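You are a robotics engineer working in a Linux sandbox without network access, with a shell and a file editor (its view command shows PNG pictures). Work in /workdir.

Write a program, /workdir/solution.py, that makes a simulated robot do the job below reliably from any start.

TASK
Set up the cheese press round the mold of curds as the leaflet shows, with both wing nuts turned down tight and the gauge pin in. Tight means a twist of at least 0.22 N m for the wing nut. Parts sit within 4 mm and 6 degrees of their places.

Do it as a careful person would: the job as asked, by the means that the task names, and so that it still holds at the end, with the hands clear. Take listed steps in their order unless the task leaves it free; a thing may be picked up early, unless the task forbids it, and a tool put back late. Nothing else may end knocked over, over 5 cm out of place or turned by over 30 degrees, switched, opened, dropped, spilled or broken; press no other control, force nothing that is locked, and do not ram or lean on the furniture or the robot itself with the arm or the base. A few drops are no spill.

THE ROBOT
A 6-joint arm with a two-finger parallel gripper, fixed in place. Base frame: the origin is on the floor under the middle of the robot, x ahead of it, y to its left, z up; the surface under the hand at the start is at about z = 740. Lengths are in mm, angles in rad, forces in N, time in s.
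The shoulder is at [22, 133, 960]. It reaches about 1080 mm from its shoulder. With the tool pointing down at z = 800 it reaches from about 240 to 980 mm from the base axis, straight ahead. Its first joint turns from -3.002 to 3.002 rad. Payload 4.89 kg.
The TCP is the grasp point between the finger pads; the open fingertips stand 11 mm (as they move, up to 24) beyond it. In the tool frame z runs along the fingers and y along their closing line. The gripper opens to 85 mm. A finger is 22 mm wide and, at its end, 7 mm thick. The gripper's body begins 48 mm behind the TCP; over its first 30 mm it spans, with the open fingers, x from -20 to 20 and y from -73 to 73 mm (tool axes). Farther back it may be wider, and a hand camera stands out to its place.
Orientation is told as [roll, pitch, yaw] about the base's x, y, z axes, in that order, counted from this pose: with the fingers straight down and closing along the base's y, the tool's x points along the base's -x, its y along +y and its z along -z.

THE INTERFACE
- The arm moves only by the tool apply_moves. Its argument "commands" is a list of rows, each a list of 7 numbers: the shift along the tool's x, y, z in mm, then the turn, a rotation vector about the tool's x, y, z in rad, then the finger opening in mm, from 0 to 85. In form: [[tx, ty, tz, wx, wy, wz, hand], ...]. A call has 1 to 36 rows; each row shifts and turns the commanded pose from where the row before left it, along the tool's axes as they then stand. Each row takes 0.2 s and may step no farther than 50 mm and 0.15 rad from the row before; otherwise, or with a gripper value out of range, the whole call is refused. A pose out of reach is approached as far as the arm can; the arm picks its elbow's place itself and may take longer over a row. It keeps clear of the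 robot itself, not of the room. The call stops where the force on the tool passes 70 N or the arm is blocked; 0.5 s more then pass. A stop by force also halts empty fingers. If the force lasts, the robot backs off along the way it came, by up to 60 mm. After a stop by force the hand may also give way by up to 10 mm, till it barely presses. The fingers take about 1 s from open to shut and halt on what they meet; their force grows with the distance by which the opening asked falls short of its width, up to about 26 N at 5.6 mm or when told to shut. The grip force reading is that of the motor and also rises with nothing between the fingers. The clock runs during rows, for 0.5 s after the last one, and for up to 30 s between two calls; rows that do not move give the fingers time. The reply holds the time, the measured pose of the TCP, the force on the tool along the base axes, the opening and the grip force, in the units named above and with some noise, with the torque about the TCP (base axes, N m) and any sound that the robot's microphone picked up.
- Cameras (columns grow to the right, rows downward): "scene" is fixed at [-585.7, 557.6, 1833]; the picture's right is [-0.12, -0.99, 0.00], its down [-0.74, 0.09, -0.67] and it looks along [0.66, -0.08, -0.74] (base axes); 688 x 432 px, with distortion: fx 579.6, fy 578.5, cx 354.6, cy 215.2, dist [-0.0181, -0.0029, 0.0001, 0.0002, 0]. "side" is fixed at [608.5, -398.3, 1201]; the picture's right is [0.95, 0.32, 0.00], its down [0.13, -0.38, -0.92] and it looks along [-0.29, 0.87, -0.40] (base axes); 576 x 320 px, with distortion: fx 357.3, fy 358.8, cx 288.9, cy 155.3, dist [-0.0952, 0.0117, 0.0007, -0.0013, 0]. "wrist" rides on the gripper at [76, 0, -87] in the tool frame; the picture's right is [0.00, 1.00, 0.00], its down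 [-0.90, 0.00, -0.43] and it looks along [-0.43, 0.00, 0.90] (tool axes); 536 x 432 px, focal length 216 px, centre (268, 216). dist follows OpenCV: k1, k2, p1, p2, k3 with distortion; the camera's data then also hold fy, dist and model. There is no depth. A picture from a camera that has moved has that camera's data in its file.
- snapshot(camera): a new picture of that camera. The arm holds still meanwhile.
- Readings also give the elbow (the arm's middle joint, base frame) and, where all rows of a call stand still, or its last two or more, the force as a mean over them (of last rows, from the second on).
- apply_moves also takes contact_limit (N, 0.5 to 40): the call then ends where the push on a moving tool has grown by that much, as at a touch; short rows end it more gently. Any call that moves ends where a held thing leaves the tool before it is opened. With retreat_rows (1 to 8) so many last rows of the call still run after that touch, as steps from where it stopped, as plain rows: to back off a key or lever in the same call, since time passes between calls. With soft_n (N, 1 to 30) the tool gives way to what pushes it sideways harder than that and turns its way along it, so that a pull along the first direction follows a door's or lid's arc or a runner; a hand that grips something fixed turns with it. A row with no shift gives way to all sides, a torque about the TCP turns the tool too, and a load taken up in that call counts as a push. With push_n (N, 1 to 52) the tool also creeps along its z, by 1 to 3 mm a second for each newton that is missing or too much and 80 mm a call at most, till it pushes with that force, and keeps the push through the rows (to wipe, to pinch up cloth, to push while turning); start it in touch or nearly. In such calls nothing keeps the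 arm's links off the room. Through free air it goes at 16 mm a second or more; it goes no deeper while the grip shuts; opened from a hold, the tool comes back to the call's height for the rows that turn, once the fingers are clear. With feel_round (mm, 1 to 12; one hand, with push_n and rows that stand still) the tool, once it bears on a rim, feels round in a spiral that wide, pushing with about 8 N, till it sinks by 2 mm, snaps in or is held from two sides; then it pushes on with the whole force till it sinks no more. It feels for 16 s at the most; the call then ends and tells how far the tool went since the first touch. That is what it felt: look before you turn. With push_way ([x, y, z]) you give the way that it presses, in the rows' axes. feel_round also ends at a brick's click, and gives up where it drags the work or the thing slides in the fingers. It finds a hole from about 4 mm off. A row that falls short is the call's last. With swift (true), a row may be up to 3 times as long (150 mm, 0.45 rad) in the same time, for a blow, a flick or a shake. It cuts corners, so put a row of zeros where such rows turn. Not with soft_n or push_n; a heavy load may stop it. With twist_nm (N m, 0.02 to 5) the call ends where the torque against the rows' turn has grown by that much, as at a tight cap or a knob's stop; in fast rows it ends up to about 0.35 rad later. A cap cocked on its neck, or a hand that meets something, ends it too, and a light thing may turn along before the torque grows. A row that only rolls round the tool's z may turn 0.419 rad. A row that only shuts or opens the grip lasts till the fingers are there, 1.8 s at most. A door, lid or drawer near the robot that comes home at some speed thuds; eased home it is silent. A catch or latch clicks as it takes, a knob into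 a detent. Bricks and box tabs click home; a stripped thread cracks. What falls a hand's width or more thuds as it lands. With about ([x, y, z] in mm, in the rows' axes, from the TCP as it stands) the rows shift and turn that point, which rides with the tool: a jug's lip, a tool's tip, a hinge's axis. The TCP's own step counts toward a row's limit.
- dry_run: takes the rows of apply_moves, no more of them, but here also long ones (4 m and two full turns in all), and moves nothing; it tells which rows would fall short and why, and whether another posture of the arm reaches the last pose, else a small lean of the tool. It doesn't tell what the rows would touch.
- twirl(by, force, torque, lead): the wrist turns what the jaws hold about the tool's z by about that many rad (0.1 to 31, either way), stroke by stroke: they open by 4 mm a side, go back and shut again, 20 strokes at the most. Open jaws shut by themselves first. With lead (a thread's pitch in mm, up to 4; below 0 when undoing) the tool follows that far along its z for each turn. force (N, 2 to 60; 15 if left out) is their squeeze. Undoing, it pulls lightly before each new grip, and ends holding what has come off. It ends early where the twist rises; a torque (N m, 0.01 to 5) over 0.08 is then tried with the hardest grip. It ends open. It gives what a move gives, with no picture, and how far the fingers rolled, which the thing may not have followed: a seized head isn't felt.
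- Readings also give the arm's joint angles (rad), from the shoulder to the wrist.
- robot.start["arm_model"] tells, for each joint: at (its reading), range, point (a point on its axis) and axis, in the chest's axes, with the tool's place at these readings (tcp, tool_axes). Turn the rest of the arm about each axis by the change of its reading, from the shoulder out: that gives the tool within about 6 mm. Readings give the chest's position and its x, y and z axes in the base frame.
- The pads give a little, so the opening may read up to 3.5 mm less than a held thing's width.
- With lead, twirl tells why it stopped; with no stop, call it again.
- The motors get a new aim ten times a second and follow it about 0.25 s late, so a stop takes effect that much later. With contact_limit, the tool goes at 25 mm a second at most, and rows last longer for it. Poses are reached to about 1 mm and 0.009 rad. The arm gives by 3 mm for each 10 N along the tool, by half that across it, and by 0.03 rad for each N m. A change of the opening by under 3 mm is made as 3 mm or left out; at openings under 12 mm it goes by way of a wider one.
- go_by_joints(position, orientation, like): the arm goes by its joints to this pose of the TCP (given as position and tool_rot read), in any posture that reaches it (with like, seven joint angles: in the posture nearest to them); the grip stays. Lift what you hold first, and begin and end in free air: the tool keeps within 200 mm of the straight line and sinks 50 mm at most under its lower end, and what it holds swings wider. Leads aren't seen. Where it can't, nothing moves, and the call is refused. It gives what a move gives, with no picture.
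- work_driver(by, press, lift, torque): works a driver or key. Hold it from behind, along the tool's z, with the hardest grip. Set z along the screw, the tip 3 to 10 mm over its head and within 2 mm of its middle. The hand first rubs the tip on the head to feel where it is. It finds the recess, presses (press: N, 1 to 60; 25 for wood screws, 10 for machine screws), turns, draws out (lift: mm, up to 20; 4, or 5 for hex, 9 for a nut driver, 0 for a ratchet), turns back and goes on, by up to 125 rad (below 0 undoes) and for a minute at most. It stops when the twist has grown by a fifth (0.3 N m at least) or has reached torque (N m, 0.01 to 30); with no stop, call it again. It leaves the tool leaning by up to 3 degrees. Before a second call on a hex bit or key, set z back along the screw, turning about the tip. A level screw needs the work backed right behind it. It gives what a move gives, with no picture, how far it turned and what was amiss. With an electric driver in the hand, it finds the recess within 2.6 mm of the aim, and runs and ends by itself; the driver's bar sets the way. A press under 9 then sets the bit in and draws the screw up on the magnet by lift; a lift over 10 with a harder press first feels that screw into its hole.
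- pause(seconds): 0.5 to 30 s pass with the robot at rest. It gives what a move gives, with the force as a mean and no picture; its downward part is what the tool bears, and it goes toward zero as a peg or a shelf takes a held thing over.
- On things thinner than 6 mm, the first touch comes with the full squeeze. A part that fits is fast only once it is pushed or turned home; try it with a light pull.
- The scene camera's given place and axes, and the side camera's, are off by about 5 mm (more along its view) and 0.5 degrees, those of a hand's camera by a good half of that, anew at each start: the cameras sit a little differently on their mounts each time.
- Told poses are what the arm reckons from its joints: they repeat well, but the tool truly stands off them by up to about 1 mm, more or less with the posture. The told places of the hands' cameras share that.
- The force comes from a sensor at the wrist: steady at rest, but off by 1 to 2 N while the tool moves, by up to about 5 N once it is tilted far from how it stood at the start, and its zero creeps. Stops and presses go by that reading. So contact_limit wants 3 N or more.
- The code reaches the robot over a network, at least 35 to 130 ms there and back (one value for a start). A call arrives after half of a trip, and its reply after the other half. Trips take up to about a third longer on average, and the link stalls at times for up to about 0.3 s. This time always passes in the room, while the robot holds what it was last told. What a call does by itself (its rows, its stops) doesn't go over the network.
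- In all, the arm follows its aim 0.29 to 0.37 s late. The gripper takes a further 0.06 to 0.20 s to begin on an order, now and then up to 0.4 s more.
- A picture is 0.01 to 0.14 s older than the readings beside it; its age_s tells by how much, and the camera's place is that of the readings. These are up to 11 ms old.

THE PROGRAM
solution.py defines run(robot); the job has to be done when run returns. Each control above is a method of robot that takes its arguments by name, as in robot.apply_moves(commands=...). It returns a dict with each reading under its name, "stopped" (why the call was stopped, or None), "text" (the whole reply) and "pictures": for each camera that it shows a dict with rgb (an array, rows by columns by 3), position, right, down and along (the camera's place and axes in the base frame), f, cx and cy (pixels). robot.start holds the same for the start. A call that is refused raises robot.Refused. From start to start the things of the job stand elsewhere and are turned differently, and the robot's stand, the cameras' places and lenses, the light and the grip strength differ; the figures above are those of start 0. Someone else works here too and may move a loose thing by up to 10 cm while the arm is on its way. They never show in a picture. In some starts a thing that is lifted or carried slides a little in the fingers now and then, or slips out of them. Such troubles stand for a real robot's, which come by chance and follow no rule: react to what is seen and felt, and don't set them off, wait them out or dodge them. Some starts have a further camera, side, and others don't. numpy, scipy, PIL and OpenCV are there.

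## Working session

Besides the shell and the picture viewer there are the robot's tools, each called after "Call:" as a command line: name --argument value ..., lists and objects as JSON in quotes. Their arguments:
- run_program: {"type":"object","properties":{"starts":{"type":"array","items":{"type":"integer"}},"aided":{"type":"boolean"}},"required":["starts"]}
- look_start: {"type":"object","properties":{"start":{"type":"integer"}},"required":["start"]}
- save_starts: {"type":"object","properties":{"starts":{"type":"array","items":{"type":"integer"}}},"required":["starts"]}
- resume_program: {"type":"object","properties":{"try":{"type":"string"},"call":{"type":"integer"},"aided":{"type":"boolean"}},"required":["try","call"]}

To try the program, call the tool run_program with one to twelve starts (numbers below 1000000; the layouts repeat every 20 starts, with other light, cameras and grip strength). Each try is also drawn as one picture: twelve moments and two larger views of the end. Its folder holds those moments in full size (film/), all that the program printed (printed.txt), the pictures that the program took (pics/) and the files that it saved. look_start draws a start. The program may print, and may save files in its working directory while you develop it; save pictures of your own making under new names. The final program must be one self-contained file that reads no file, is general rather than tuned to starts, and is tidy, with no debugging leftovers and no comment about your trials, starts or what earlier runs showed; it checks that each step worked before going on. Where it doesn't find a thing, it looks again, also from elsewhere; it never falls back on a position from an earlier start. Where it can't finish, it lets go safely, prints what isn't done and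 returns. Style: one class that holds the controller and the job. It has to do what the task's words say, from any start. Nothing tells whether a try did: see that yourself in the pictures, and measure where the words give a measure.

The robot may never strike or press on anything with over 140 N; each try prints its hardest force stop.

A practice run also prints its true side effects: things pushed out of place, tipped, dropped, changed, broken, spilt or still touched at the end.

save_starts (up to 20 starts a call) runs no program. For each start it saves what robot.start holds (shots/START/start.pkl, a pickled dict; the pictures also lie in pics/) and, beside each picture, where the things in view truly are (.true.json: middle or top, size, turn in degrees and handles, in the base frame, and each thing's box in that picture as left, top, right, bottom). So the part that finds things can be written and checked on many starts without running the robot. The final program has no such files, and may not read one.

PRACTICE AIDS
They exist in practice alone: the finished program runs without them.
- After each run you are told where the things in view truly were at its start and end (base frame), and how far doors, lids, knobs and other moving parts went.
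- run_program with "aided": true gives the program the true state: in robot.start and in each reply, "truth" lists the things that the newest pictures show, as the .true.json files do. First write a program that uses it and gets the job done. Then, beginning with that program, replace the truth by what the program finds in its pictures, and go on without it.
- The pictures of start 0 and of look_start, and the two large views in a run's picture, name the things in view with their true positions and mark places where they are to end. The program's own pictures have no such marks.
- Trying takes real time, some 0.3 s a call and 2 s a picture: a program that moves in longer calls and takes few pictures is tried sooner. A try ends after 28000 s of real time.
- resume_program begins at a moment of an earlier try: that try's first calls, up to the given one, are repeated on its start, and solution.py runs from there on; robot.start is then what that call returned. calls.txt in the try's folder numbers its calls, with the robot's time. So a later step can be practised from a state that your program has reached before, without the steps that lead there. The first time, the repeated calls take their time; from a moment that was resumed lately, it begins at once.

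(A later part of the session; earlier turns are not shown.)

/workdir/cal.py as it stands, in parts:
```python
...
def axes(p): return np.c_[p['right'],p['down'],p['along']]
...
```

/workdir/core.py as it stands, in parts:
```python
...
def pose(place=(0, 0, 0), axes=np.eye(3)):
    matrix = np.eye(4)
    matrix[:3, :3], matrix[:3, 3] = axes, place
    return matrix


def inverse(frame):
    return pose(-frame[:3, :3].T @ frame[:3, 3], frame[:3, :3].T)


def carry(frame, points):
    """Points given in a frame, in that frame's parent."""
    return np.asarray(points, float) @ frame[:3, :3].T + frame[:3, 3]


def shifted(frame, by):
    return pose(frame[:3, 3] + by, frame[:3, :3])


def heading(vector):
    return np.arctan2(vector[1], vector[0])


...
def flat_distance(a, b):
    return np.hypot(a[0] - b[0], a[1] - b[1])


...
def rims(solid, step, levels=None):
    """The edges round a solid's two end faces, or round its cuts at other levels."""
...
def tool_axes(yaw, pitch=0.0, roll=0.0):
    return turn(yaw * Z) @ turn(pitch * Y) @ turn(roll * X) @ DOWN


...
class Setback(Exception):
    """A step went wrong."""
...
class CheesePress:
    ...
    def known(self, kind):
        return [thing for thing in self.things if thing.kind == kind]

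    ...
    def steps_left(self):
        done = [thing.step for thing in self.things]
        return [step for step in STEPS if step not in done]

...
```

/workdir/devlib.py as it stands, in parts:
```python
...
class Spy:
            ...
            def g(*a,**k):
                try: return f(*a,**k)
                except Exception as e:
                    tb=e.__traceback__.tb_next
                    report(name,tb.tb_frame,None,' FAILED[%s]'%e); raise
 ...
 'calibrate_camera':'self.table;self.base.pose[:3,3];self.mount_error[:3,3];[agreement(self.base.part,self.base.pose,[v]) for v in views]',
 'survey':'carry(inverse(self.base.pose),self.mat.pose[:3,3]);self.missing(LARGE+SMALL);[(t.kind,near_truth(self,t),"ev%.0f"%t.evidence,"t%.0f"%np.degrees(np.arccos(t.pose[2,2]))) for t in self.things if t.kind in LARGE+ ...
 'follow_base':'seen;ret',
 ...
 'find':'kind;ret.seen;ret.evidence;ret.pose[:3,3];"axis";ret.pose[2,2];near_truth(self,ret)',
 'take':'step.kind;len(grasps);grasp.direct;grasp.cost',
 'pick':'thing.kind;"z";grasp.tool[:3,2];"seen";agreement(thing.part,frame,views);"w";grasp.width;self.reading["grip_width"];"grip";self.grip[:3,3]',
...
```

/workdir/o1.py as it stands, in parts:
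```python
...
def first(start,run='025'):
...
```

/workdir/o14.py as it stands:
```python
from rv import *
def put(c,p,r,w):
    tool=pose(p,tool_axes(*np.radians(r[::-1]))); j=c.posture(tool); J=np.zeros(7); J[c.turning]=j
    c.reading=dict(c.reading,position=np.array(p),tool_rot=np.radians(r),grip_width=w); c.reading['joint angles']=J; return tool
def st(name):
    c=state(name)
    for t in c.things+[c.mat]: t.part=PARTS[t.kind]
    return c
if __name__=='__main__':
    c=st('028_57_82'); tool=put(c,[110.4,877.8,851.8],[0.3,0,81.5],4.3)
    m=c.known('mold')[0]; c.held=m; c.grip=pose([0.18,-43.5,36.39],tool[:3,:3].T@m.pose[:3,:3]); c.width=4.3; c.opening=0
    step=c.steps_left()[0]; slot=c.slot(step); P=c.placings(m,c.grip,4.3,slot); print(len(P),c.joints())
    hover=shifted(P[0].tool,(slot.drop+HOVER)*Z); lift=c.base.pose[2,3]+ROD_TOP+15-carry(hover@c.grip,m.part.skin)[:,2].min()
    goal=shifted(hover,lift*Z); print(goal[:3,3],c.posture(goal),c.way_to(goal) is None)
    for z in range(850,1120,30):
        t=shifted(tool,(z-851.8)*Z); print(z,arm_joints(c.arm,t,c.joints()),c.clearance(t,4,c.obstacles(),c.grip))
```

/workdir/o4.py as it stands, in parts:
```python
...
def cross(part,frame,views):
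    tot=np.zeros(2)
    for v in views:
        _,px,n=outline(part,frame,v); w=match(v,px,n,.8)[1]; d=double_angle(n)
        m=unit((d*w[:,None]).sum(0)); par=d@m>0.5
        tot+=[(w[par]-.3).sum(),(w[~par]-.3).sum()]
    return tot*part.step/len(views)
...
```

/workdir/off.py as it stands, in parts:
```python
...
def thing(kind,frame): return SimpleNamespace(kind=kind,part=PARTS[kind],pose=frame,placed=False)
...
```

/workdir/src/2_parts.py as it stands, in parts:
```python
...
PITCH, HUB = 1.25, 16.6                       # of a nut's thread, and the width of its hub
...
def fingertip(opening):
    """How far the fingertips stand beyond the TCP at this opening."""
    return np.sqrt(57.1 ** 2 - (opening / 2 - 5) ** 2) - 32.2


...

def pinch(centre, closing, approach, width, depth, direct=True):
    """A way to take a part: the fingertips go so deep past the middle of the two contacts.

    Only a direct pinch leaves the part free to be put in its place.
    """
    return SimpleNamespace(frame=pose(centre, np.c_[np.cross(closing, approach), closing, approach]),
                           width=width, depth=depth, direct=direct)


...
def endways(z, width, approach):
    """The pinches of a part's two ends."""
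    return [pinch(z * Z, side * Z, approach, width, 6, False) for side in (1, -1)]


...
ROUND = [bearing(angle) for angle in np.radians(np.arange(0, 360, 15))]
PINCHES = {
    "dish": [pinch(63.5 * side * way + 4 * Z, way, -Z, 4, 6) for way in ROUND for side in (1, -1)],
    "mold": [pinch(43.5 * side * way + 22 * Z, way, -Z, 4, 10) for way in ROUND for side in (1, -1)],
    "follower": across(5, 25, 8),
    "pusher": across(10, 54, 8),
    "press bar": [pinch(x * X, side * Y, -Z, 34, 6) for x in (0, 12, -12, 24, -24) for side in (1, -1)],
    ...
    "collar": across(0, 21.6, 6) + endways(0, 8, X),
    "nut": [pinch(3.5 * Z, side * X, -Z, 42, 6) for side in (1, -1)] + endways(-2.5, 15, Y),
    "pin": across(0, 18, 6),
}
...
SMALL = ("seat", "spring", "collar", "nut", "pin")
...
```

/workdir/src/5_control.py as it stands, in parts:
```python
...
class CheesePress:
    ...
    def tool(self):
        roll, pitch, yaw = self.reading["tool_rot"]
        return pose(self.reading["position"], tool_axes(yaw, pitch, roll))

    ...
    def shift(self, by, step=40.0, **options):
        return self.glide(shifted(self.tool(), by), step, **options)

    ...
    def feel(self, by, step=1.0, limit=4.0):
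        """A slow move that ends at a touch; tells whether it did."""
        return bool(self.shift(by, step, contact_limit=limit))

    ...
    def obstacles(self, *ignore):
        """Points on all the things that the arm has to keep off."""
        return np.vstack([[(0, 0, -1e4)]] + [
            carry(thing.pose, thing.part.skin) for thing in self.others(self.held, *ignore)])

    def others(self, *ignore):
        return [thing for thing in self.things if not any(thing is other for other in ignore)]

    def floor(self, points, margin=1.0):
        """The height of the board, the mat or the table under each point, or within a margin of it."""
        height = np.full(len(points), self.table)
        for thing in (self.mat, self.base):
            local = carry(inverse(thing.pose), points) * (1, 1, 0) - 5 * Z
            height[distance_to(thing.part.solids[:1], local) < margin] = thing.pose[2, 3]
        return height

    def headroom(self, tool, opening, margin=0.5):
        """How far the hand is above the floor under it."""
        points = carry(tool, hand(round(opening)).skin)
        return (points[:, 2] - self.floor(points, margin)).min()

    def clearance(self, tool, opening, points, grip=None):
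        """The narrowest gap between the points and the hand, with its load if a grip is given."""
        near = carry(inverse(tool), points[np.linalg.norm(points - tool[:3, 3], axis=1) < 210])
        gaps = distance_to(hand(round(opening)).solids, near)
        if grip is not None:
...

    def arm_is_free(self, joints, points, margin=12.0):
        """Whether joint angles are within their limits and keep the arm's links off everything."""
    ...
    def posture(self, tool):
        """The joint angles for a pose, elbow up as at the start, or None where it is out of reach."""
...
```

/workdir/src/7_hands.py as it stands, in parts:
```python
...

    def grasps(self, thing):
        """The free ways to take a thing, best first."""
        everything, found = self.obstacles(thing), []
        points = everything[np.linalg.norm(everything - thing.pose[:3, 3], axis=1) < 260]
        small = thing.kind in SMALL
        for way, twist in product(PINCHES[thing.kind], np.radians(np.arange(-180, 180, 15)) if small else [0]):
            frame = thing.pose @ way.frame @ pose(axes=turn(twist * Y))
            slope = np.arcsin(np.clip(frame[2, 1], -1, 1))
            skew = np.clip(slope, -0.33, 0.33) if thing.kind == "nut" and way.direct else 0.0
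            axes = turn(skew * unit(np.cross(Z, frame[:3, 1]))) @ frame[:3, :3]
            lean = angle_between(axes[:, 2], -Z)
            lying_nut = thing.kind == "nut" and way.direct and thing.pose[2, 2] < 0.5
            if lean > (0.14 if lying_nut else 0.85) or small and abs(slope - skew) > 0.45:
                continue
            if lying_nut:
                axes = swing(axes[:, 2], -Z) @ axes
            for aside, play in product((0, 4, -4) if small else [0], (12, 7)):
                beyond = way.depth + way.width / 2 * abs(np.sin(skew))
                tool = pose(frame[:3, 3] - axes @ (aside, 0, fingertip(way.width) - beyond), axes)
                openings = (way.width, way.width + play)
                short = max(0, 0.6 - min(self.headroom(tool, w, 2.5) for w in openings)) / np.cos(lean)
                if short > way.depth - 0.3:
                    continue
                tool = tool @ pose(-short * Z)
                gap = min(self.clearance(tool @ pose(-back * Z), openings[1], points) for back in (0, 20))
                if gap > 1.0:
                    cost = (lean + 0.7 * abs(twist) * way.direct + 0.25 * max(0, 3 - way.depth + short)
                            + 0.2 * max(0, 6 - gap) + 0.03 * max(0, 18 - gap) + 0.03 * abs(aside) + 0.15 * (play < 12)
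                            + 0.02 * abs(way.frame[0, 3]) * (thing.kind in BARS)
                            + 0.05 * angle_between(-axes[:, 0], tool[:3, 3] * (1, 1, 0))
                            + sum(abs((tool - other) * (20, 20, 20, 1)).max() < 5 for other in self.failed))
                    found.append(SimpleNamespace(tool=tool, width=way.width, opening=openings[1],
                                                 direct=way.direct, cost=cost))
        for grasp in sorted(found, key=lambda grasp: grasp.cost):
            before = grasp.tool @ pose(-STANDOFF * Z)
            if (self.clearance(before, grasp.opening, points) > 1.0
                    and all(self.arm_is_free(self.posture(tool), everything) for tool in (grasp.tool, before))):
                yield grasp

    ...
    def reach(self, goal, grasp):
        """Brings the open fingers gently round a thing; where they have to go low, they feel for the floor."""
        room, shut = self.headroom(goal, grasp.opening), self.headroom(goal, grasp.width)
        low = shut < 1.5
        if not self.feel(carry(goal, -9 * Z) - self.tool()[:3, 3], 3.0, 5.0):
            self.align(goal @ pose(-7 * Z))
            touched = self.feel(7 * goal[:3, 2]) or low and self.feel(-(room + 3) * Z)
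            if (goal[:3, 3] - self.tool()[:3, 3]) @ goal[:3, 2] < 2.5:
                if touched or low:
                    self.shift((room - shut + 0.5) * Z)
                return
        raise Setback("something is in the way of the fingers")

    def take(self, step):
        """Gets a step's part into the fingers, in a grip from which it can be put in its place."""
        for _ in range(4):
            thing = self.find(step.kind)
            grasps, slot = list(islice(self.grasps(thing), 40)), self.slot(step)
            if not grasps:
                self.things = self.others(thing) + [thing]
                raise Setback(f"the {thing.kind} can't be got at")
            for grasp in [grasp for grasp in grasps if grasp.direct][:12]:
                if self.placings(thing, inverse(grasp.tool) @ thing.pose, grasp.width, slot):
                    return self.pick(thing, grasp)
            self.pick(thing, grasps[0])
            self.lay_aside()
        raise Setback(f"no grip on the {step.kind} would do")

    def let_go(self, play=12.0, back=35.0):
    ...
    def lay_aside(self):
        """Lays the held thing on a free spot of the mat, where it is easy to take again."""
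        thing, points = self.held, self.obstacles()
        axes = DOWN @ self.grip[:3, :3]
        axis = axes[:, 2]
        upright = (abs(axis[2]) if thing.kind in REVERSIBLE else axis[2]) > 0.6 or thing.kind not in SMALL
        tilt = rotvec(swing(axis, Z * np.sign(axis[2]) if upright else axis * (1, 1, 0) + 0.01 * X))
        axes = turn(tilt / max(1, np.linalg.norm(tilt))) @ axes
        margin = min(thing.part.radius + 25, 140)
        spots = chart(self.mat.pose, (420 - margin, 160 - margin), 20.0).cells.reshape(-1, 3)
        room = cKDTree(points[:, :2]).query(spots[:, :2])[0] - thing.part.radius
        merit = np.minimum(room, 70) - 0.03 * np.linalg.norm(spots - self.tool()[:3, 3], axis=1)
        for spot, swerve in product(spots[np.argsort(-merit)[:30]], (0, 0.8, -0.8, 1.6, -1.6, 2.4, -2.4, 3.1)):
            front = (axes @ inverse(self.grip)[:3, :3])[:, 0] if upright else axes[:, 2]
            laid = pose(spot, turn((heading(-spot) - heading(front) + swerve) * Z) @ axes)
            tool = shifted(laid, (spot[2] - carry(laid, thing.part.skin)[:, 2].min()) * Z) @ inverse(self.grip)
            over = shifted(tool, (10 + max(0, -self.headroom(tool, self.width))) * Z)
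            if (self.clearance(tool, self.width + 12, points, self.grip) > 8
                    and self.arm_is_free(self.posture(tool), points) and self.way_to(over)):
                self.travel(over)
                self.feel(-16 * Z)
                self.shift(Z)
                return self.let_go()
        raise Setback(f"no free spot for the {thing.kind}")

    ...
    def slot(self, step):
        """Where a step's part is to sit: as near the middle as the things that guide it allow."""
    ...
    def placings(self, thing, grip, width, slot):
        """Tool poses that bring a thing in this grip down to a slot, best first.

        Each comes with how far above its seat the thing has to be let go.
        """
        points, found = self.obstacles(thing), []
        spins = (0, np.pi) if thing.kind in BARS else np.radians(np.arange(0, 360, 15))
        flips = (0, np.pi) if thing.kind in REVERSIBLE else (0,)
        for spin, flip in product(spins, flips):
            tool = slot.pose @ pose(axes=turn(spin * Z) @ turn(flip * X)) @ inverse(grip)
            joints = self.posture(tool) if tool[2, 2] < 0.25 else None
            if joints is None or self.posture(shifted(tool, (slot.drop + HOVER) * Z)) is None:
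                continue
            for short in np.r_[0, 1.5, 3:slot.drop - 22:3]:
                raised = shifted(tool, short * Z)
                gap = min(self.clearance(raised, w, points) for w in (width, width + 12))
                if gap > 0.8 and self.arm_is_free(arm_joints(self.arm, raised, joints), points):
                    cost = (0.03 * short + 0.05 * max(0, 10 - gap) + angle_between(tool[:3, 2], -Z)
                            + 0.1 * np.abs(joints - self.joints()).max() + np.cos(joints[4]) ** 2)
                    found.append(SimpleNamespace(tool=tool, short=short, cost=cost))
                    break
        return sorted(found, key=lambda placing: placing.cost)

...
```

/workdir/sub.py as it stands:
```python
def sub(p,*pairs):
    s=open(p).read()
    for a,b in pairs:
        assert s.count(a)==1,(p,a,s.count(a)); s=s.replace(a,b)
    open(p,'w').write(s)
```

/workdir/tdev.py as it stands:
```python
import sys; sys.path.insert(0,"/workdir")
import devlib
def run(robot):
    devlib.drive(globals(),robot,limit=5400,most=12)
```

View /workdir/pics/m1.png

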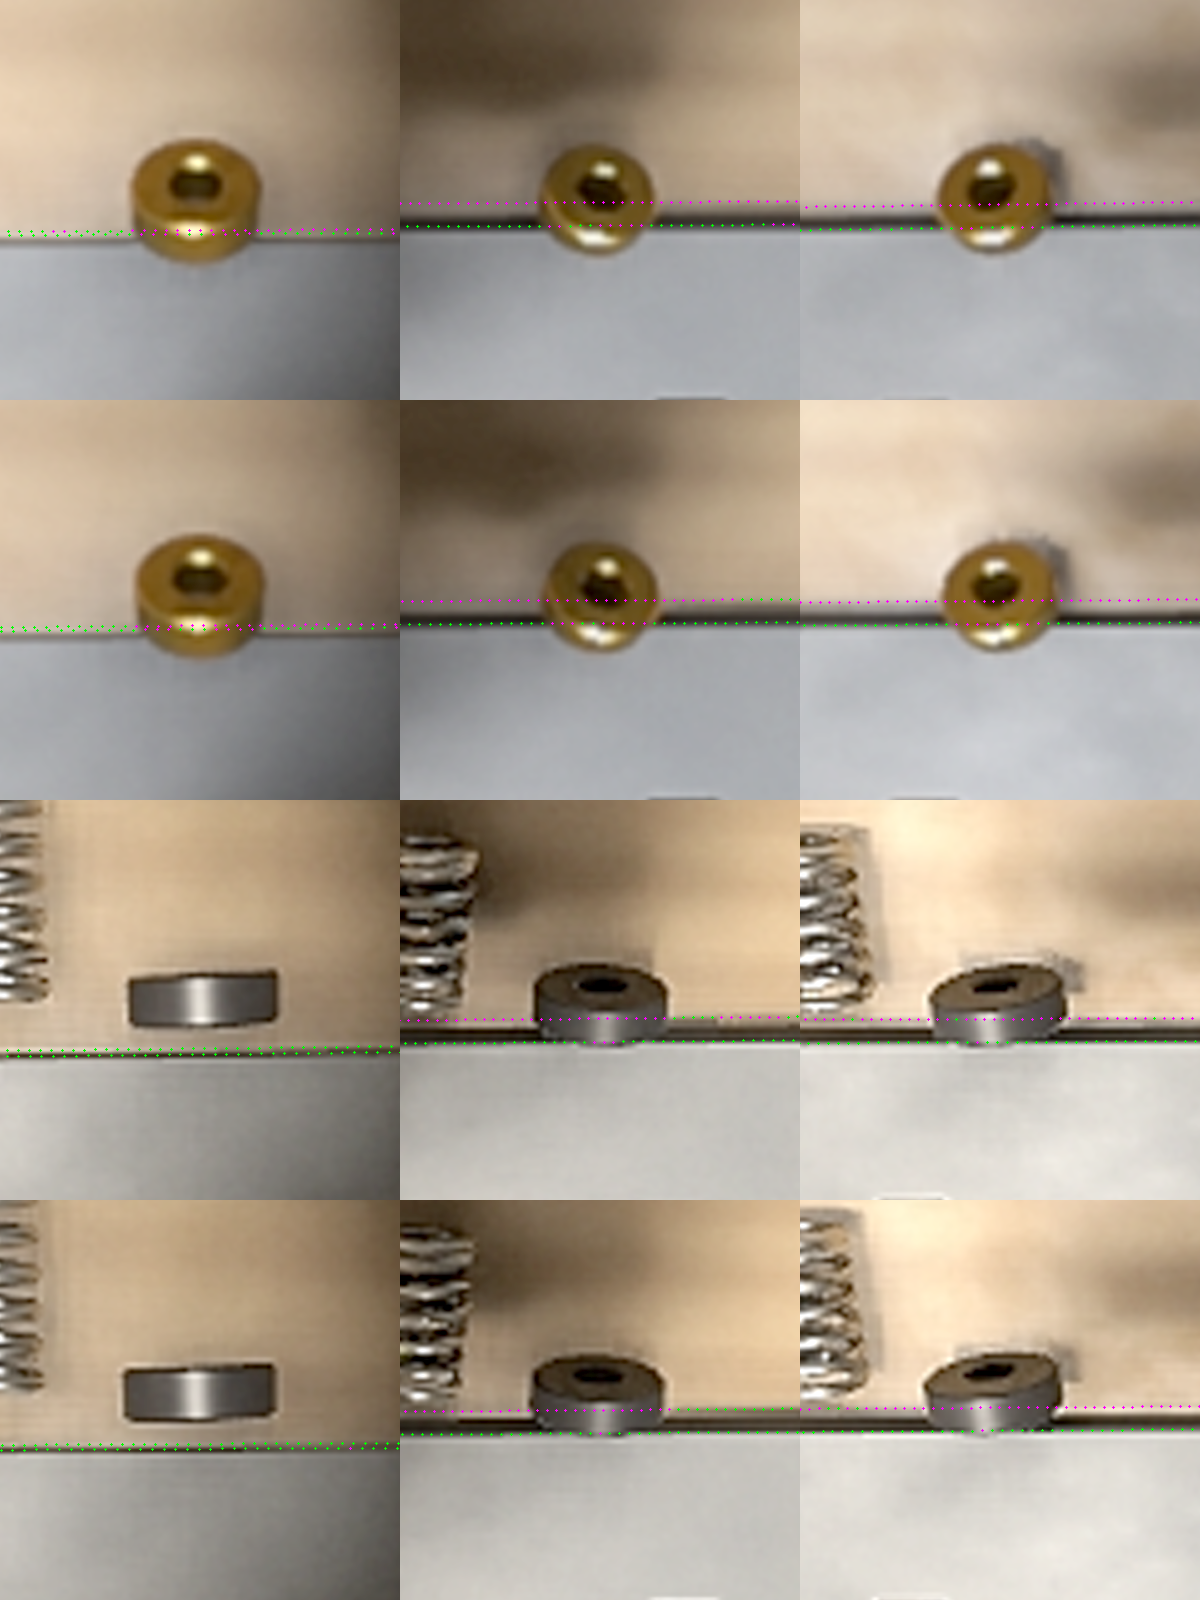

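```bash
cd /workdir && python3 - <<'E'
from sub import sub
sub('src/5_control.py',
('''    def floor(self, points, margin=1.0):
        """The height of the board, the mat or the table under each point, or within a margin of it."""''','''    def mat_edge(self):
        """Points just under the mat's upper edge."""
        return carry(self.mat.pose, rims(self.mat.part.solids[0], 3.0, [-1.0])[:, :3])

    def floor(self, points):
        """The height of the board, the mat or the table under each point."""'''),
("local) < margin] = thing.pose[2, 3]","local) < 1.0] = thing.pose[2, 3]"),
("def headroom(self, tool, opening, margin=0.5):","def headroom(self, tool, opening):"),
("self.floor(points, margin)).min()","self.floor(points)).min()"),
)
sub('src/2_parts.py',
('''def pinch(centre, closing, approach, width, depth, direct=True):
    """A way to take a part: the fingertips go so deep past the middle of the two contacts.

    Only a direct pinch leaves the part free to be put in its place.
    """
    return SimpleNamespace(frame=pose(centre, np.c_[np.cross(closing, approach), closing, approach]),
                           width=width, depth=depth, direct=direct)
''','''def pinch(centre, closing, approach, width, depth, least=0.3, direct=True):
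    """A way to take a part: the fingertips go so deep, and at least so deep, past the middle of the contacts.

    Only a direct pinch leaves the part free to be put in its place.
    """
    return SimpleNamespace(frame=pose(centre, np.c_[np.cross(closing, approach), closing, approach]),
                           width=width, depth=depth, least=least, direct=direct)
'''),
("return [pinch(z * Z, side * Z, approach, width, 6, False) for side in (1, -1)]","return [pinch(z * Z, side * Z, approach, width, 6, -3, False) for side in (1, -1)]"),
("""    "nut": [pinch(3.5 * Z, side * X, -Z, 42, 6) for side in (1, -1)] + endways(-2.5, 15, Y),
""","""    "nut": ([pinch(3.5 * Z, side * X, -Z, 42, 6) for side in (1, -1)] + endways(-2.5, 15, Y)
            + [pinch(-4.5 * Z, side * Y, -Z, HUB, 5, -1, False) for side in (1, -1)]),
"""),
)
sub('src/7_hands.py',
('''    def grasps(self, thing):
        """The free ways to take a thing, best first."""
        everything, found = self.obstacles(thing), []
        points = everything[np.linalg.norm(everything - thing.pose[:3, 3], axis=1) < 260]
        small = thing.kind in SMALL
        for way, twist in product(PINCHES[thing.kind], np.radians(np.arange(-180, 180, 15)) if small else [0]):
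''','''    def grasps(self, thing, pinches):
        """The free ways to take a thing by these pinches, best first."""
        everything, found = np.vstack([self.obstacles(thing), self.mat_edge()]), []
        points = everything[np.linalg.norm(everything - thing.pose[:3, 3], axis=1) < 260]
        small = thing.kind in SMALL
        for way, twist in product(pinches, np.radians(np.arange(-180, 180, 15)) if small else [0]):
'''),
("product((0, 4, -4) if small else [0], (12, 7))","product((0, 4, -4, 7, -7) if small else [0], (12, 7))"),
("min(self.headroom(tool, w, 2.5) for w in openings)","min(self.headroom(tool, w) for w in openings)"),
("if short > way.depth - 0.3:","if short > way.depth - way.least:"),
("+ 0.03 * abs(aside) + 0.15","+ 0.008 * aside ** 2 + 0.15"),
("""                    found.append(SimpleNamespace(tool=tool, width=way.width, opening=openings[1],
                                                 direct=way.direct, cost=cost))
""","""                    found.append(SimpleNamespace(tool=tool, width=way.width, opening=openings[1], cost=cost))
"""),
("room, shut = self.headroom(goal, grasp.opening), self.headroom(goal, grasp.width)","room, shut = self.headroom(grasp.tool, grasp.opening), self.headroom(grasp.tool, grasp.width)"),
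('''            grasps, slot = list(islice(self.grasps(thing), 40)), self.slot(step)
            if not grasps:
                self.things = self.others(thing) + [thing]
                raise Setback(f"the {thing.kind} can't be got at")
            for grasp in [grasp for grasp in grasps if grasp.direct][:12]:
                if self.placings(thing, inverse(grasp.tool) @ thing.pose, grasp.width, slot):
                    return self.pick(thing, grasp)
            self.pick(thing, grasps[0])
            self.lay_aside()
        raise Setback(f"no grip on the {step.kind} would do")
''','''            pinches, slot = PINCHES[thing.kind], self.slot(step)
            failures = sum(flat_distance(tool[:3, 3], thing.pose[:3, 3]) < 20 for tool in self.failed)
            if failures % 3 == 2 and self.push_clear(thing):
                continue
            for grasp in islice(self.grasps(thing, [way for way in pinches if way.direct]), 16):
                if self.placings(thing, inverse(grasp.tool) @ thing.pose, grasp.width, slot):
                    return self.pick(thing, grasp)
            grasp = next(self.grasps(thing, pinches), None)
            if grasp:
                self.pick(thing, grasp)
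                self.lay_aside()
            elif not self.push_clear(thing):
                break
        raise Setback(f"no grip on the {step.kind} would do")

    def push_clear(self, thing):
        """Pushes a small thing that lies in a tight spot into the open; tells whether there was a way to."""
        place, points, own = thing.pose[:3, 3], self.obstacles(thing), carry(thing.pose, thing.part.skin)
        room = cKDTree(np.vstack([points, self.mat_edge()])[:, :2])
        ways = sorted(ROUND, key=lambda way: -room.query(place[:2] + 35 * way[:2])[0])
        for way, side in product(ways[:12] * (thing.kind in SMALL), (1, -1)):
            behind_it = place + (((own - place) @ way).min() - 16) * way
            tools = [pose(behind_it + along * way, tool_axes(heading(side * way))) for along in range(0, 41, 8)]
            start = shifted(tools[0], (2 - min(self.headroom(tool, 12) for tool in tools)) * Z)
            if (start[2, 3] - fingertip(12) < own[:, 2].max() - 3
                    and self.floor(own + 35 * way).max() <= self.floor(place[None])[0]
                    and all(self.clearance(shifted(start, along * way), 12, points) > 3 for along in (0, 20, 40))
                    and self.arm_is_free(self.posture(start), points)):
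                self.opening = 12.0
                self.travel(shifted(start, 30 * Z))
                if not self.feel(-30 * Z, 2.0):
                    self.feel(40 * way, 2.0)
                    thing.pose = shifted(thing.pose, 35 * way)
                self.shift(30 * Z)
                self.failed.append(pose(place))
                return True
        return False
'''),
("if upright else axes[:, 2]\n","if upright else -axes[:, 2]\n"),
)
E
python3 build.py tdev.py
cat > o15.py <<'E'
import sys,time
from o14 import *
class Went(Exception): pass
def plan(c,t,step):
    out=[]
    c.find=lambda kind:t
    def pick(thing,g):
        P=c.placings(t,inverse(g.tool)@t.pose,g.width,c.slot(step))
        out.append('pick w%.0f/%.0f cost %.2f z%s grip%s room %.1f'%(g.width,g.opening,g.cost,g.tool[:3,2].round(2),(inverse(g.tool)@t.pose)[:3,3].round(1),c.headroom(g.tool,g.width)))
        c.held,c.grip,c.width=t,inverse(g.tool)@t.pose,g.width
        if P: out.append('place z%s short %.0f'%(P[0].tool[:3,2].round(1),P[0].short))
    def travel(goal): out.append(('aside' if c.held else 'PUSH')+' at %s x%s z%s'%(carry(inverse(c.mat.pose),goal[:3,3]).round(),(c.mat.pose[:3,:3].T@goal[:3,0]).round(1),goal[:3,2].round(1))); raise Went
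    c.pick,c.travel=pick,travel
    try: c.take(step)
    except Went: pass
    except Setback as e: out.append('SETBACK %s'%e)
    c.held=c.grip=None
    return ' | '.join(out)
if __name__=='__main__':
  for name in sys.argv[1:]:
    c=st(name); print('==',name); c.failed=[]
    put(c,list(carry(c.base.pose,(250,-150,200))),[0,0,45],85)
    for step in c.steps_left():
        t=next((t for t in c.known(step.kind) if not t.step),None)
        if t is None: print('no',step.kind); continue
        tilt=np.degrees(np.arccos(np.clip(t.pose[2,2],-1,1)))
        if step.kind in SMALL:
            t0=time.time(); r=plan(c,t,step)
            if tilt>5 or 'cost 0.0' not in r or 'place' not in r: print(step.kind,'%.0f'%tilt,carry(inverse(c.mat.pose),t.pose[:3,3]).round(),r,'%.1fs'%(time.time()-t0))
        t.pose=c.slot(step).pose; t.step=step
E
python3 o15.py 028_22_53 028_46_41 028_57_53 028_24_61 026_20_51 026_21_39 026_27_39 026_29_31 027_28_65 027_38_45
```

```text
== 028_22_53
seat 0 [ 341. -179.   -8.] pick w26/38 cost 0.33 z[-0. -0. -1.] grip[ 0.   0.  20.9] room 0.6 | place z[-0.  0. -1.] short 2 1.1s
spring 0 [ 197. -154.   16.] pick w17/29 cost 0.10 z[ 0.  0. -1.] grip[-0.   0.  21.8] room 13.0 | place z[-0.  0. -1.] short 0 1.6s
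collar 0 [ 294. -140.    4.] pick w22/34 cost 0.29 z[ 0. -0. -1.] grip[ 0.   0.  21.2] room 0.6 | place z[-0.  0. -1.] short 0 1.1s
nut 90 [275. -58.   8.] pick w42/54 cost 1.23 z[-0.  0. -1.] grip[ 3.5 -0.  14.7] room 0.6 | place z[ 0.7  0.7 -0. ] short 0 0.4s
nut 90 [196.  60.   8.] pick w42/54 cost 1.48 z[ 0. -0. -1.] grip[ 3.5 -0.  15.3] room 1.0 | place z[ 0.7  0.7 -0. ] short 0 0.4s
== 028_46_41
seat 0 [435.  52.  -8.] pick w26/38 cost 0.52 z[-0. -0. -1.] grip[ 4.  -0.  20.9] room 0.6 | place z[-0.  0. -1.] short 2 0.9s
spring 0 [320.  26.  16.] pick w17/29 cost 0.36 z[-0. -0. -1.] grip[ 0.  -0.  21.8] room 13.0 | place z[-0.  0. -1.] short 0 1.7s
collar 50 [ 189. -165.   -2.] pick w22/34 cost 2.21 z[-0.14  0.4  -0.91] grip[-4.  -0.  24.2] room 2.3 | place z[-0.6 -0.4 -0.7] short 0 0.5s
nut 90 [367. -32.   9.] pick w15/27 cost 0.11 z[-0.05 -0.07 -1.  ] grip[-0.   2.5 18.8] room 1.7 | aside at [ 246. -116.   37.] x[-0.9  0.3 -0. ] z[ 0. -0. -1.] 0.4s
nut 90 [ 414. -139.    8.] pick w42/54 cost 1.55 z[-0. -0. -1.] grip[-7.5  0.  15.5] room 0.6 | place z[-1.   0.1  0. ] short 0 0.3s
== 028_57_53
seat 90 [ 205. -169.    1.] pick w26/38 cost 2.37 z[ 0.29 -0.27 -0.92] grip[-7.   0.  21.3] room 1.9 | place z[0.5 0.9 0. ] short 33 1.7s
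spring 90 [ 240. -185.   -3.] pick w17/29 cost 1.43 z[ 0.  0. -1.] grip[ 4.   0.  17.8] room 1.5 | place z[0.5 0.9 0. ] short 0 1.4s
collar 0 [386.  -8.   4.] pick w22/34 cost 0.12 z[ 0. -0. -1.] grip[ 0.   0.  21.2] room 0.6 | place z[ 0.  0. -1.] short 0 1.0s
nut 141 [432.  54.  -3.] PUSH at [403.  54.  57.] x[-1. -0. -0.] z[ 0.  0. -1.] 0.0s
nut 0 [ 290. -170.   -1.] pick w42/54 cost 1.28 z[-0. -0. -1.] grip[ 0.   0.  24.7] room 0.6 | place z[ 0.  0. -1.] short 0 0.3s
== 028_24_61
seat 0 [ 261. -178.   -8.] pick w26/38 cost 0.44 z[-0. -0. -1.] grip[-4.   0.  20.9] room 0.6 | place z[ 0.  0. -1.] short 2 0.9s
spring 0 [ 359. -187.    4.] pick w17/29 cost 0.18 z[-0.  0. -1.] grip[-0.  -0.  21.8] room 13.0 | place z[ 0.  0. -1.] short 0 1.3s
spring 0 [388. -15.  16.] pick w17/29 cost 0.10 z[-0. -0. -1.] grip[ 0.   0.  21.8] room 13.0 | place z[ 0.  0. -1.] short 0 1.5s
collar 0 [414. -63.   4.] pick w22/34 cost 0.28 z[-0.  0. -1.] grip[ 0.   0.  21.2] room 0.6 | place z[ 0.  0. -1.] short 0 1.1s
nut 90 [313.  39.   8.] pick w42/54 cost 1.55 z[-0. -0. -1.] grip[ 3.5  0.  14.9] room 0.6 | place z[ 0.7  0.7 -0. ] short 0 0.3s
nut 90 [ 418. -119.    8.] pick w15/27 cost 1.07 z[ 0.03 -0.04 -1.  ] grip[ 0.  -2.5 18.8] room 1.4 | aside at [ 246. -116.   37.] x[ 1.  -0.2  0. ] z[ 0. -0. -1.] 0.3s
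== 026_20_51
seat 0 [ 226. -131.    4.] pick w26/38 cost 0.10 z[ 0. -0. -1.] grip[-0.   0.  20.9] room 0.6 | place z[ 0.  0. -1.] short 2 1.2s
spring 99 [ 268. -187.   -1.] pick w17/29 cost 1.48 z[-0.12 -0.09 -0.99] grip[ 4.   0.  17.8] room 1.1 | place z[-1. -0. -0.] short 0 1.1s
collar 6 [363.  35.   4.] pick w22/34 cost 0.44 z[-0.09 -0.05 -0.99] grip[ 0.   0.  22.9] room 0.6 | place z[ 0.  0. -1.] short 0 0.7s
nut 89 [224.  35.   8.] pick w42/54 cost 1.15 z[-0. -0. -1.] grip[ 3.5 -0.  14.9] room 0.6 | place z[ 0.8  0.7 -0. ] short 0 0.3s
nut 82 [ 407. -170.   -3.] pick w15/27 cost 0.97 z[ 0.1  -0.1  -0.99] grip[-7.  -2.5 19.3] room 0.8 | aside at [ 253. -118.   41.] x[ 1.  -0.3  0. ] z[-0. -0. -1.] 0.3s
== 026_21_39
seat 88 [ 121. -156.   12.] pick w26/38 cost 1.42 z[-0.16 -0.16 -0.98] grip[ 0.   0.  18.4] room 4.0 | place z[ 0.7  0.7 -0.3] short 9 1.2s
seat 7 [250.  72.   5.] pick w26/38 cost 0.19 z[-0.07 -0.1  -0.99] grip[ 0.  -0.  21.6] room 0.6 | place z[ 0.  0. -1.] short 0 1.1s
spring 0 [ 401. -141.   16.] pick w17/29 cost 0.14 z[ 0. -0. -1.] grip[ 0.  -0.  21.8] room 13.0 | place z[ 0.  0. -1.] short 0 1.3s
collar 0 [405.  69.   4.] pick w22/34 cost 0.55 z[-0. -0. -1.] grip[-4.   0.  21.2] room 0.6 | place z[ 0.  0. -1.] short 2 1.0s
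nut 92 [440. -46.  -5.] pick w15/27 cost 1.63 z[ 0.03  0.06 -1.  ] grip[-4.   2.5 21.1] room 2.5 | aside at [242. -95.  39.] x[-1.   0.2 -0. ] z[ 0.  0. -1.] 0.3s
nut 96 [ 297. -191.   -4.] pick w42/49 cost 3.17 z[-0.  0. -1.] grip[-0.5 -0.  18.1] room 0.6 | place z[0.8 0.6 0.1] short 0 0.4s
== 026_27_39
seat 4 [ 458. -156.   -5.] pick w26/38 cost 0.10 z[-0.06 -0.04 -1.  ] grip[-0.   0.  19.4] room 0.6 | place z[ 0.  0. -1.] short 3 1.5s
spring 3 [410. -80.  21.] pick w17/29 cost 0.31 z[-0.03 -0.04 -1.  ] grip[ 0.   0.  21.8] room 16.9 | place z[ 0.  0. -1.] short 0 1.3s
collar 102 [ 515. -257.   -2.] pick w8/20 cost 0.25 z[-0.15 -0.15 -0.98] grip[ 0.  -0.  18.9] room 2.2 | aside at [216. -84.  39.] x[-0.9  0.3  0. ] z[-0. -0. -1.] 5.1s
nut 89 [ 272. -170.   -0.] pick w15/27 cost 0.90 z[ 0.06  0.04 -1.  ] grip[-7.  -2.5 18.8] room 4.2 | aside at [ 252. -119.   37.] x[ 0.9 -0.4 -0. ] z[-0. -0. -1.] 0.4s
nut 18 [ 123. -162.   -3.] PUSH at [ 123. -135.   57.] x[-0.  1. -0.] z[ 0.  0. -1.] 0.1s
== 026_29_31
seat 95 [ 289. -256.    1.] pick w26/38 cost 1.22 z[-0.06 -0.06 -1.  ] grip[-0.  -0.  18.4] room 6.0 | place z[0.7 0.7 0. ] short 21 1.9s
spring 0 [ 298. -183.    4.] pick w17/29 cost 0.27 z[-0. -0. -1.] grip[ 0.  -0.  21.8] room 13.0 | place z[-0.  0. -1.] short 0 1.6s
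collar 6 [248. -33.   4.] pick w22/34 cost 0.45 z[-0.09  0.05 -0.99] grip[ 0.   0.  22.8] room 0.6 | place z[-0.  0. -1.] short 0 1.1s
nut 98 [326. -94.   8.] pick w15/27 cost 0.27 z[ 0.21 -0.02 -0.98] grip[-0.  -2.5 20.7] room 0.9 | aside at [ 245. -116.   39.] x[ 0.9 -0.4  0. ] z[-0. -0. -1.] 0.4s
nut 91 [ 395. -154.    9.] pick w42/54 cost 1.92 z[-0.  0. -1.] grip[ 7.5 -0.  14.5] room 0.6 | place z[0.7 0.7 0. ] short 0 0.5s
== 027_28_65
seat 49 [ 421. -161.   -0.] pick w26/38 cost 1.18 z[-0.1   0.06 -0.99] grip[-4.   0.  18.4] room 3.2 | place z[ 0.5  0.5 -0.7] short 6 0.9s
spring 92 [ 350. -185.   -4.] pick w17/29 cost 1.41 z[-0.05  0.01 -1.  ] grip[ 4.   0.  18.2] room 0.6 | place z[ 0.5  0.9 -0. ] short 0 1.7s
collar 0 [390.  23.   4.] pick w22/34 cost 0.25 z[-0. -0. -1.] grip[-0.   0.  21.2] room 0.6 | place z[-0.  0. -1.] short 0 1.1s
nut 90 [176. -99.   8.] pick w42/54 cost 1.50 z[-0.  0. -1.] grip[ 3.5 -0.  15.3] room 0.6 | place z[ 0.7  0.7 -0. ] short 0 0.4s
nut 91 [417. -37.   8.] pick w42/54 cost 2.55 z[-0.  0. -1.] grip[ 3.5 -0.  15.2] room 0.6 | place z[0.7 0.7 0. ] short 0 0.5s
== 027_38_45
seat 45 [ 230. -165.   -1.] pick w26/38 cost 2.19 z[-0.21  0.34 -0.92] grip[-4.   0.  23.8] room 1.9 | place z[-0.4 -0.6 -0.7] short 2 0.8s
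spring 0 [419.  10.  16.] pick w17/29 cost 0.11 z[-0.  0. -1.] grip[-0.   0.  21.8] room 13.0 | place z[-0.  0. -1.] short 0 1.6s
spring 14 [283.  48.  19.] pick w17/29 cost 0.22 z[-0.02 -0.01 -1.  ] grip[-1.   0.  21.7] room 15.2 | place z[-0.1 -0.2 -1. ] short 0 1.9s
collar 0 [343. -93.   4.] pick w22/34 cost 0.49 z[-0.  0. -1.] grip[-4.   0.  21.2] room 0.6 | place z[-0.  0. -1.] short 2 1.1s
collar 90 [ 426. -166.   -1.] pick w8/15 cost 1.32 z[-0.   -0.01 -1.  ] grip[ 0.   0.  18.9] room 1.5 | aside at [236. -84.  39.] x[ 1.  -0.1  0. ] z[-0.  0. -1.] 5.5s
nut 85 [ 302. -151.    8.] pick w42/54 cost 1.92 z[-0.  0. -1.] grip[-3.5  0.1 15.2] room 0.6 | place z[-1.   0.2 -0.1] short 0 0.3s
nut 85 [ 431. -115.   -3.] pick w15/22 cost 1.82 z[-0.03 -0.13 -0.99] grip[ 7.  -2.5 18.8] room 1.2 | aside at [ 239. -115.   40.] x[ 1.  -0.1  0. ] z[-0. -0. -1.] 0.3s
```

```bash
cd /workdir && python3 - <<'E'
from sub import sub
sub('src/7_hands.py',
("joints = self.posture(tool) if tool[2, 2] < 0.25 else None","joints = self.posture(tool) if tool[2, 2] < 0.25 and tool[2, 0] < 0.85 else None"),
("""        Each comes with how far above its seat the thing has to be let go.
""","""        Each comes with how far above its seat the thing has to be let go. A level tool has its
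        camera below or beside it, which keeps the wrist on the robot's side of the press.
"""),
)
sub('devlib.py',
(""" 'take':'step.kind;len(grasps);grasp.direct;grasp.cost',""",""" 'take':'step.kind;failures;grasp.cost',
 'push_clear':'thing.kind;ret;way',"""),
("np.degrees(np.arccos(t.pose[2,2]))","np.degrees(np.arccos(np.clip(t.pose[2,2],-1,1)))"))
E
sed -i 's/limit=5400,most=12/limit=6000,most=12/' tdev.py; python3 build.py tdev.py; python3 o15.py 028_46_41 027_38_45 | cut -c1-190; python3 mock.py | tail -3
```

```text
== 028_46_41
seat 0 [435.  52.  -8.] pick w26/38 cost 0.52 z[-0. -0. -1.] grip[ 4.  -0.  20.9] room 0.6 | place z[-0.  0. -1.] short 2 0.9s
spring 0 [320.  26.  16.] pick w17/29 cost 0.36 z[-0. -0. -1.] grip[ 0.  -0.  21.8] room 13.0 | place z[-0.  0. -1.] short 0 1.7s
collar 50 [ 189. -165.   -2.] pick w22/34 cost 2.21 z[-0.14  0.4  -0.91] grip[-4.  -0.  24.2] room 2.3 | place z[-0.6 -0.4 -0.7] short 0 0.6s
nut 90 [367. -32.   9.] pick w15/27 cost 0.11 z[-0.05 -0.07 -1.  ] grip[-0.   2.5 18.8] room 1.7 | aside at [ 246. -116.   37.] x[-0.9  0.3 -0. ] z[ 0. -0. -1.] 0.4s
nut 90 [ 414. -139.    8.] pick w42/54 cost 1.68 z[-0. -0. -1.] grip[ 7.5 -0.  15.5] room 0.6 | place z[0.6 0.8 0. ] short 0 0.4s
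== 027_38_45
seat 45 [ 230. -165.   -1.] pick w26/38 cost 2.19 z[-0.21  0.34 -0.92] grip[-4.   0.  23.8] room 1.9 | place z[-0.4 -0.6 -0.7] short 2 0.7s
spring 0 [419.  10.  16.] pick w17/29 cost 0.11 z[-0.  0. -1.] grip[-0.   0.  21.8] room 13.0 | place z[-0.  0. -1.] short 0 1.5s
spring 14 [283.  48.  19.] pick w17/29 cost 0.22 z[-0.02 -0.01 -1.  ] grip[-1.   0.  21.7] room 15.2 | place z[-0.1 -0.2 -1. ] short 0 1.8s
collar 0 [343. -93.   4.] pick w22/34 cost 0.49 z[-0.  0. -1.] grip[-4.   0.  21.2] room 0.6 | place z[-0.  0. -1.] short 2 1.0s
collar 90 [ 426. -166.   -1.] pick w8/15 cost 1.32 z[-0.   -0.01 -1.  ] grip[ 0.   0.  18.9] room 1.5 | aside at [236. -84.  39.] x[ 1.  -0.1  0. ] z[-0.  0. -1.] 3.4s
nut 85 [ 302. -151.    8.] pick w42/54 cost 1.95 z[-0.  0. -1.] grip[ 3.5 -0.1 15.2] room 0.6 | place z[ 0.7  0.7 -0.1] short 0 0.3s
nut 85 [ 431. -115.   -3.] pick w15/22 cost 1.82 z[-0.03 -0.13 -0.99] grip[ 7.  -2.5 18.8] room 1.2 | aside at [ 239. -115.   40.] x[ 1.  -0.1  0. ] z[-0. -0. -1.] 0.3s
[np.float64(18.85), np.float64(18.85)] 84 32 0
[np.float64(32.04), np.float64(18.85)] 129 48 0
[np.float64(32.04), np.float64(32.04)] 169 64 0
```

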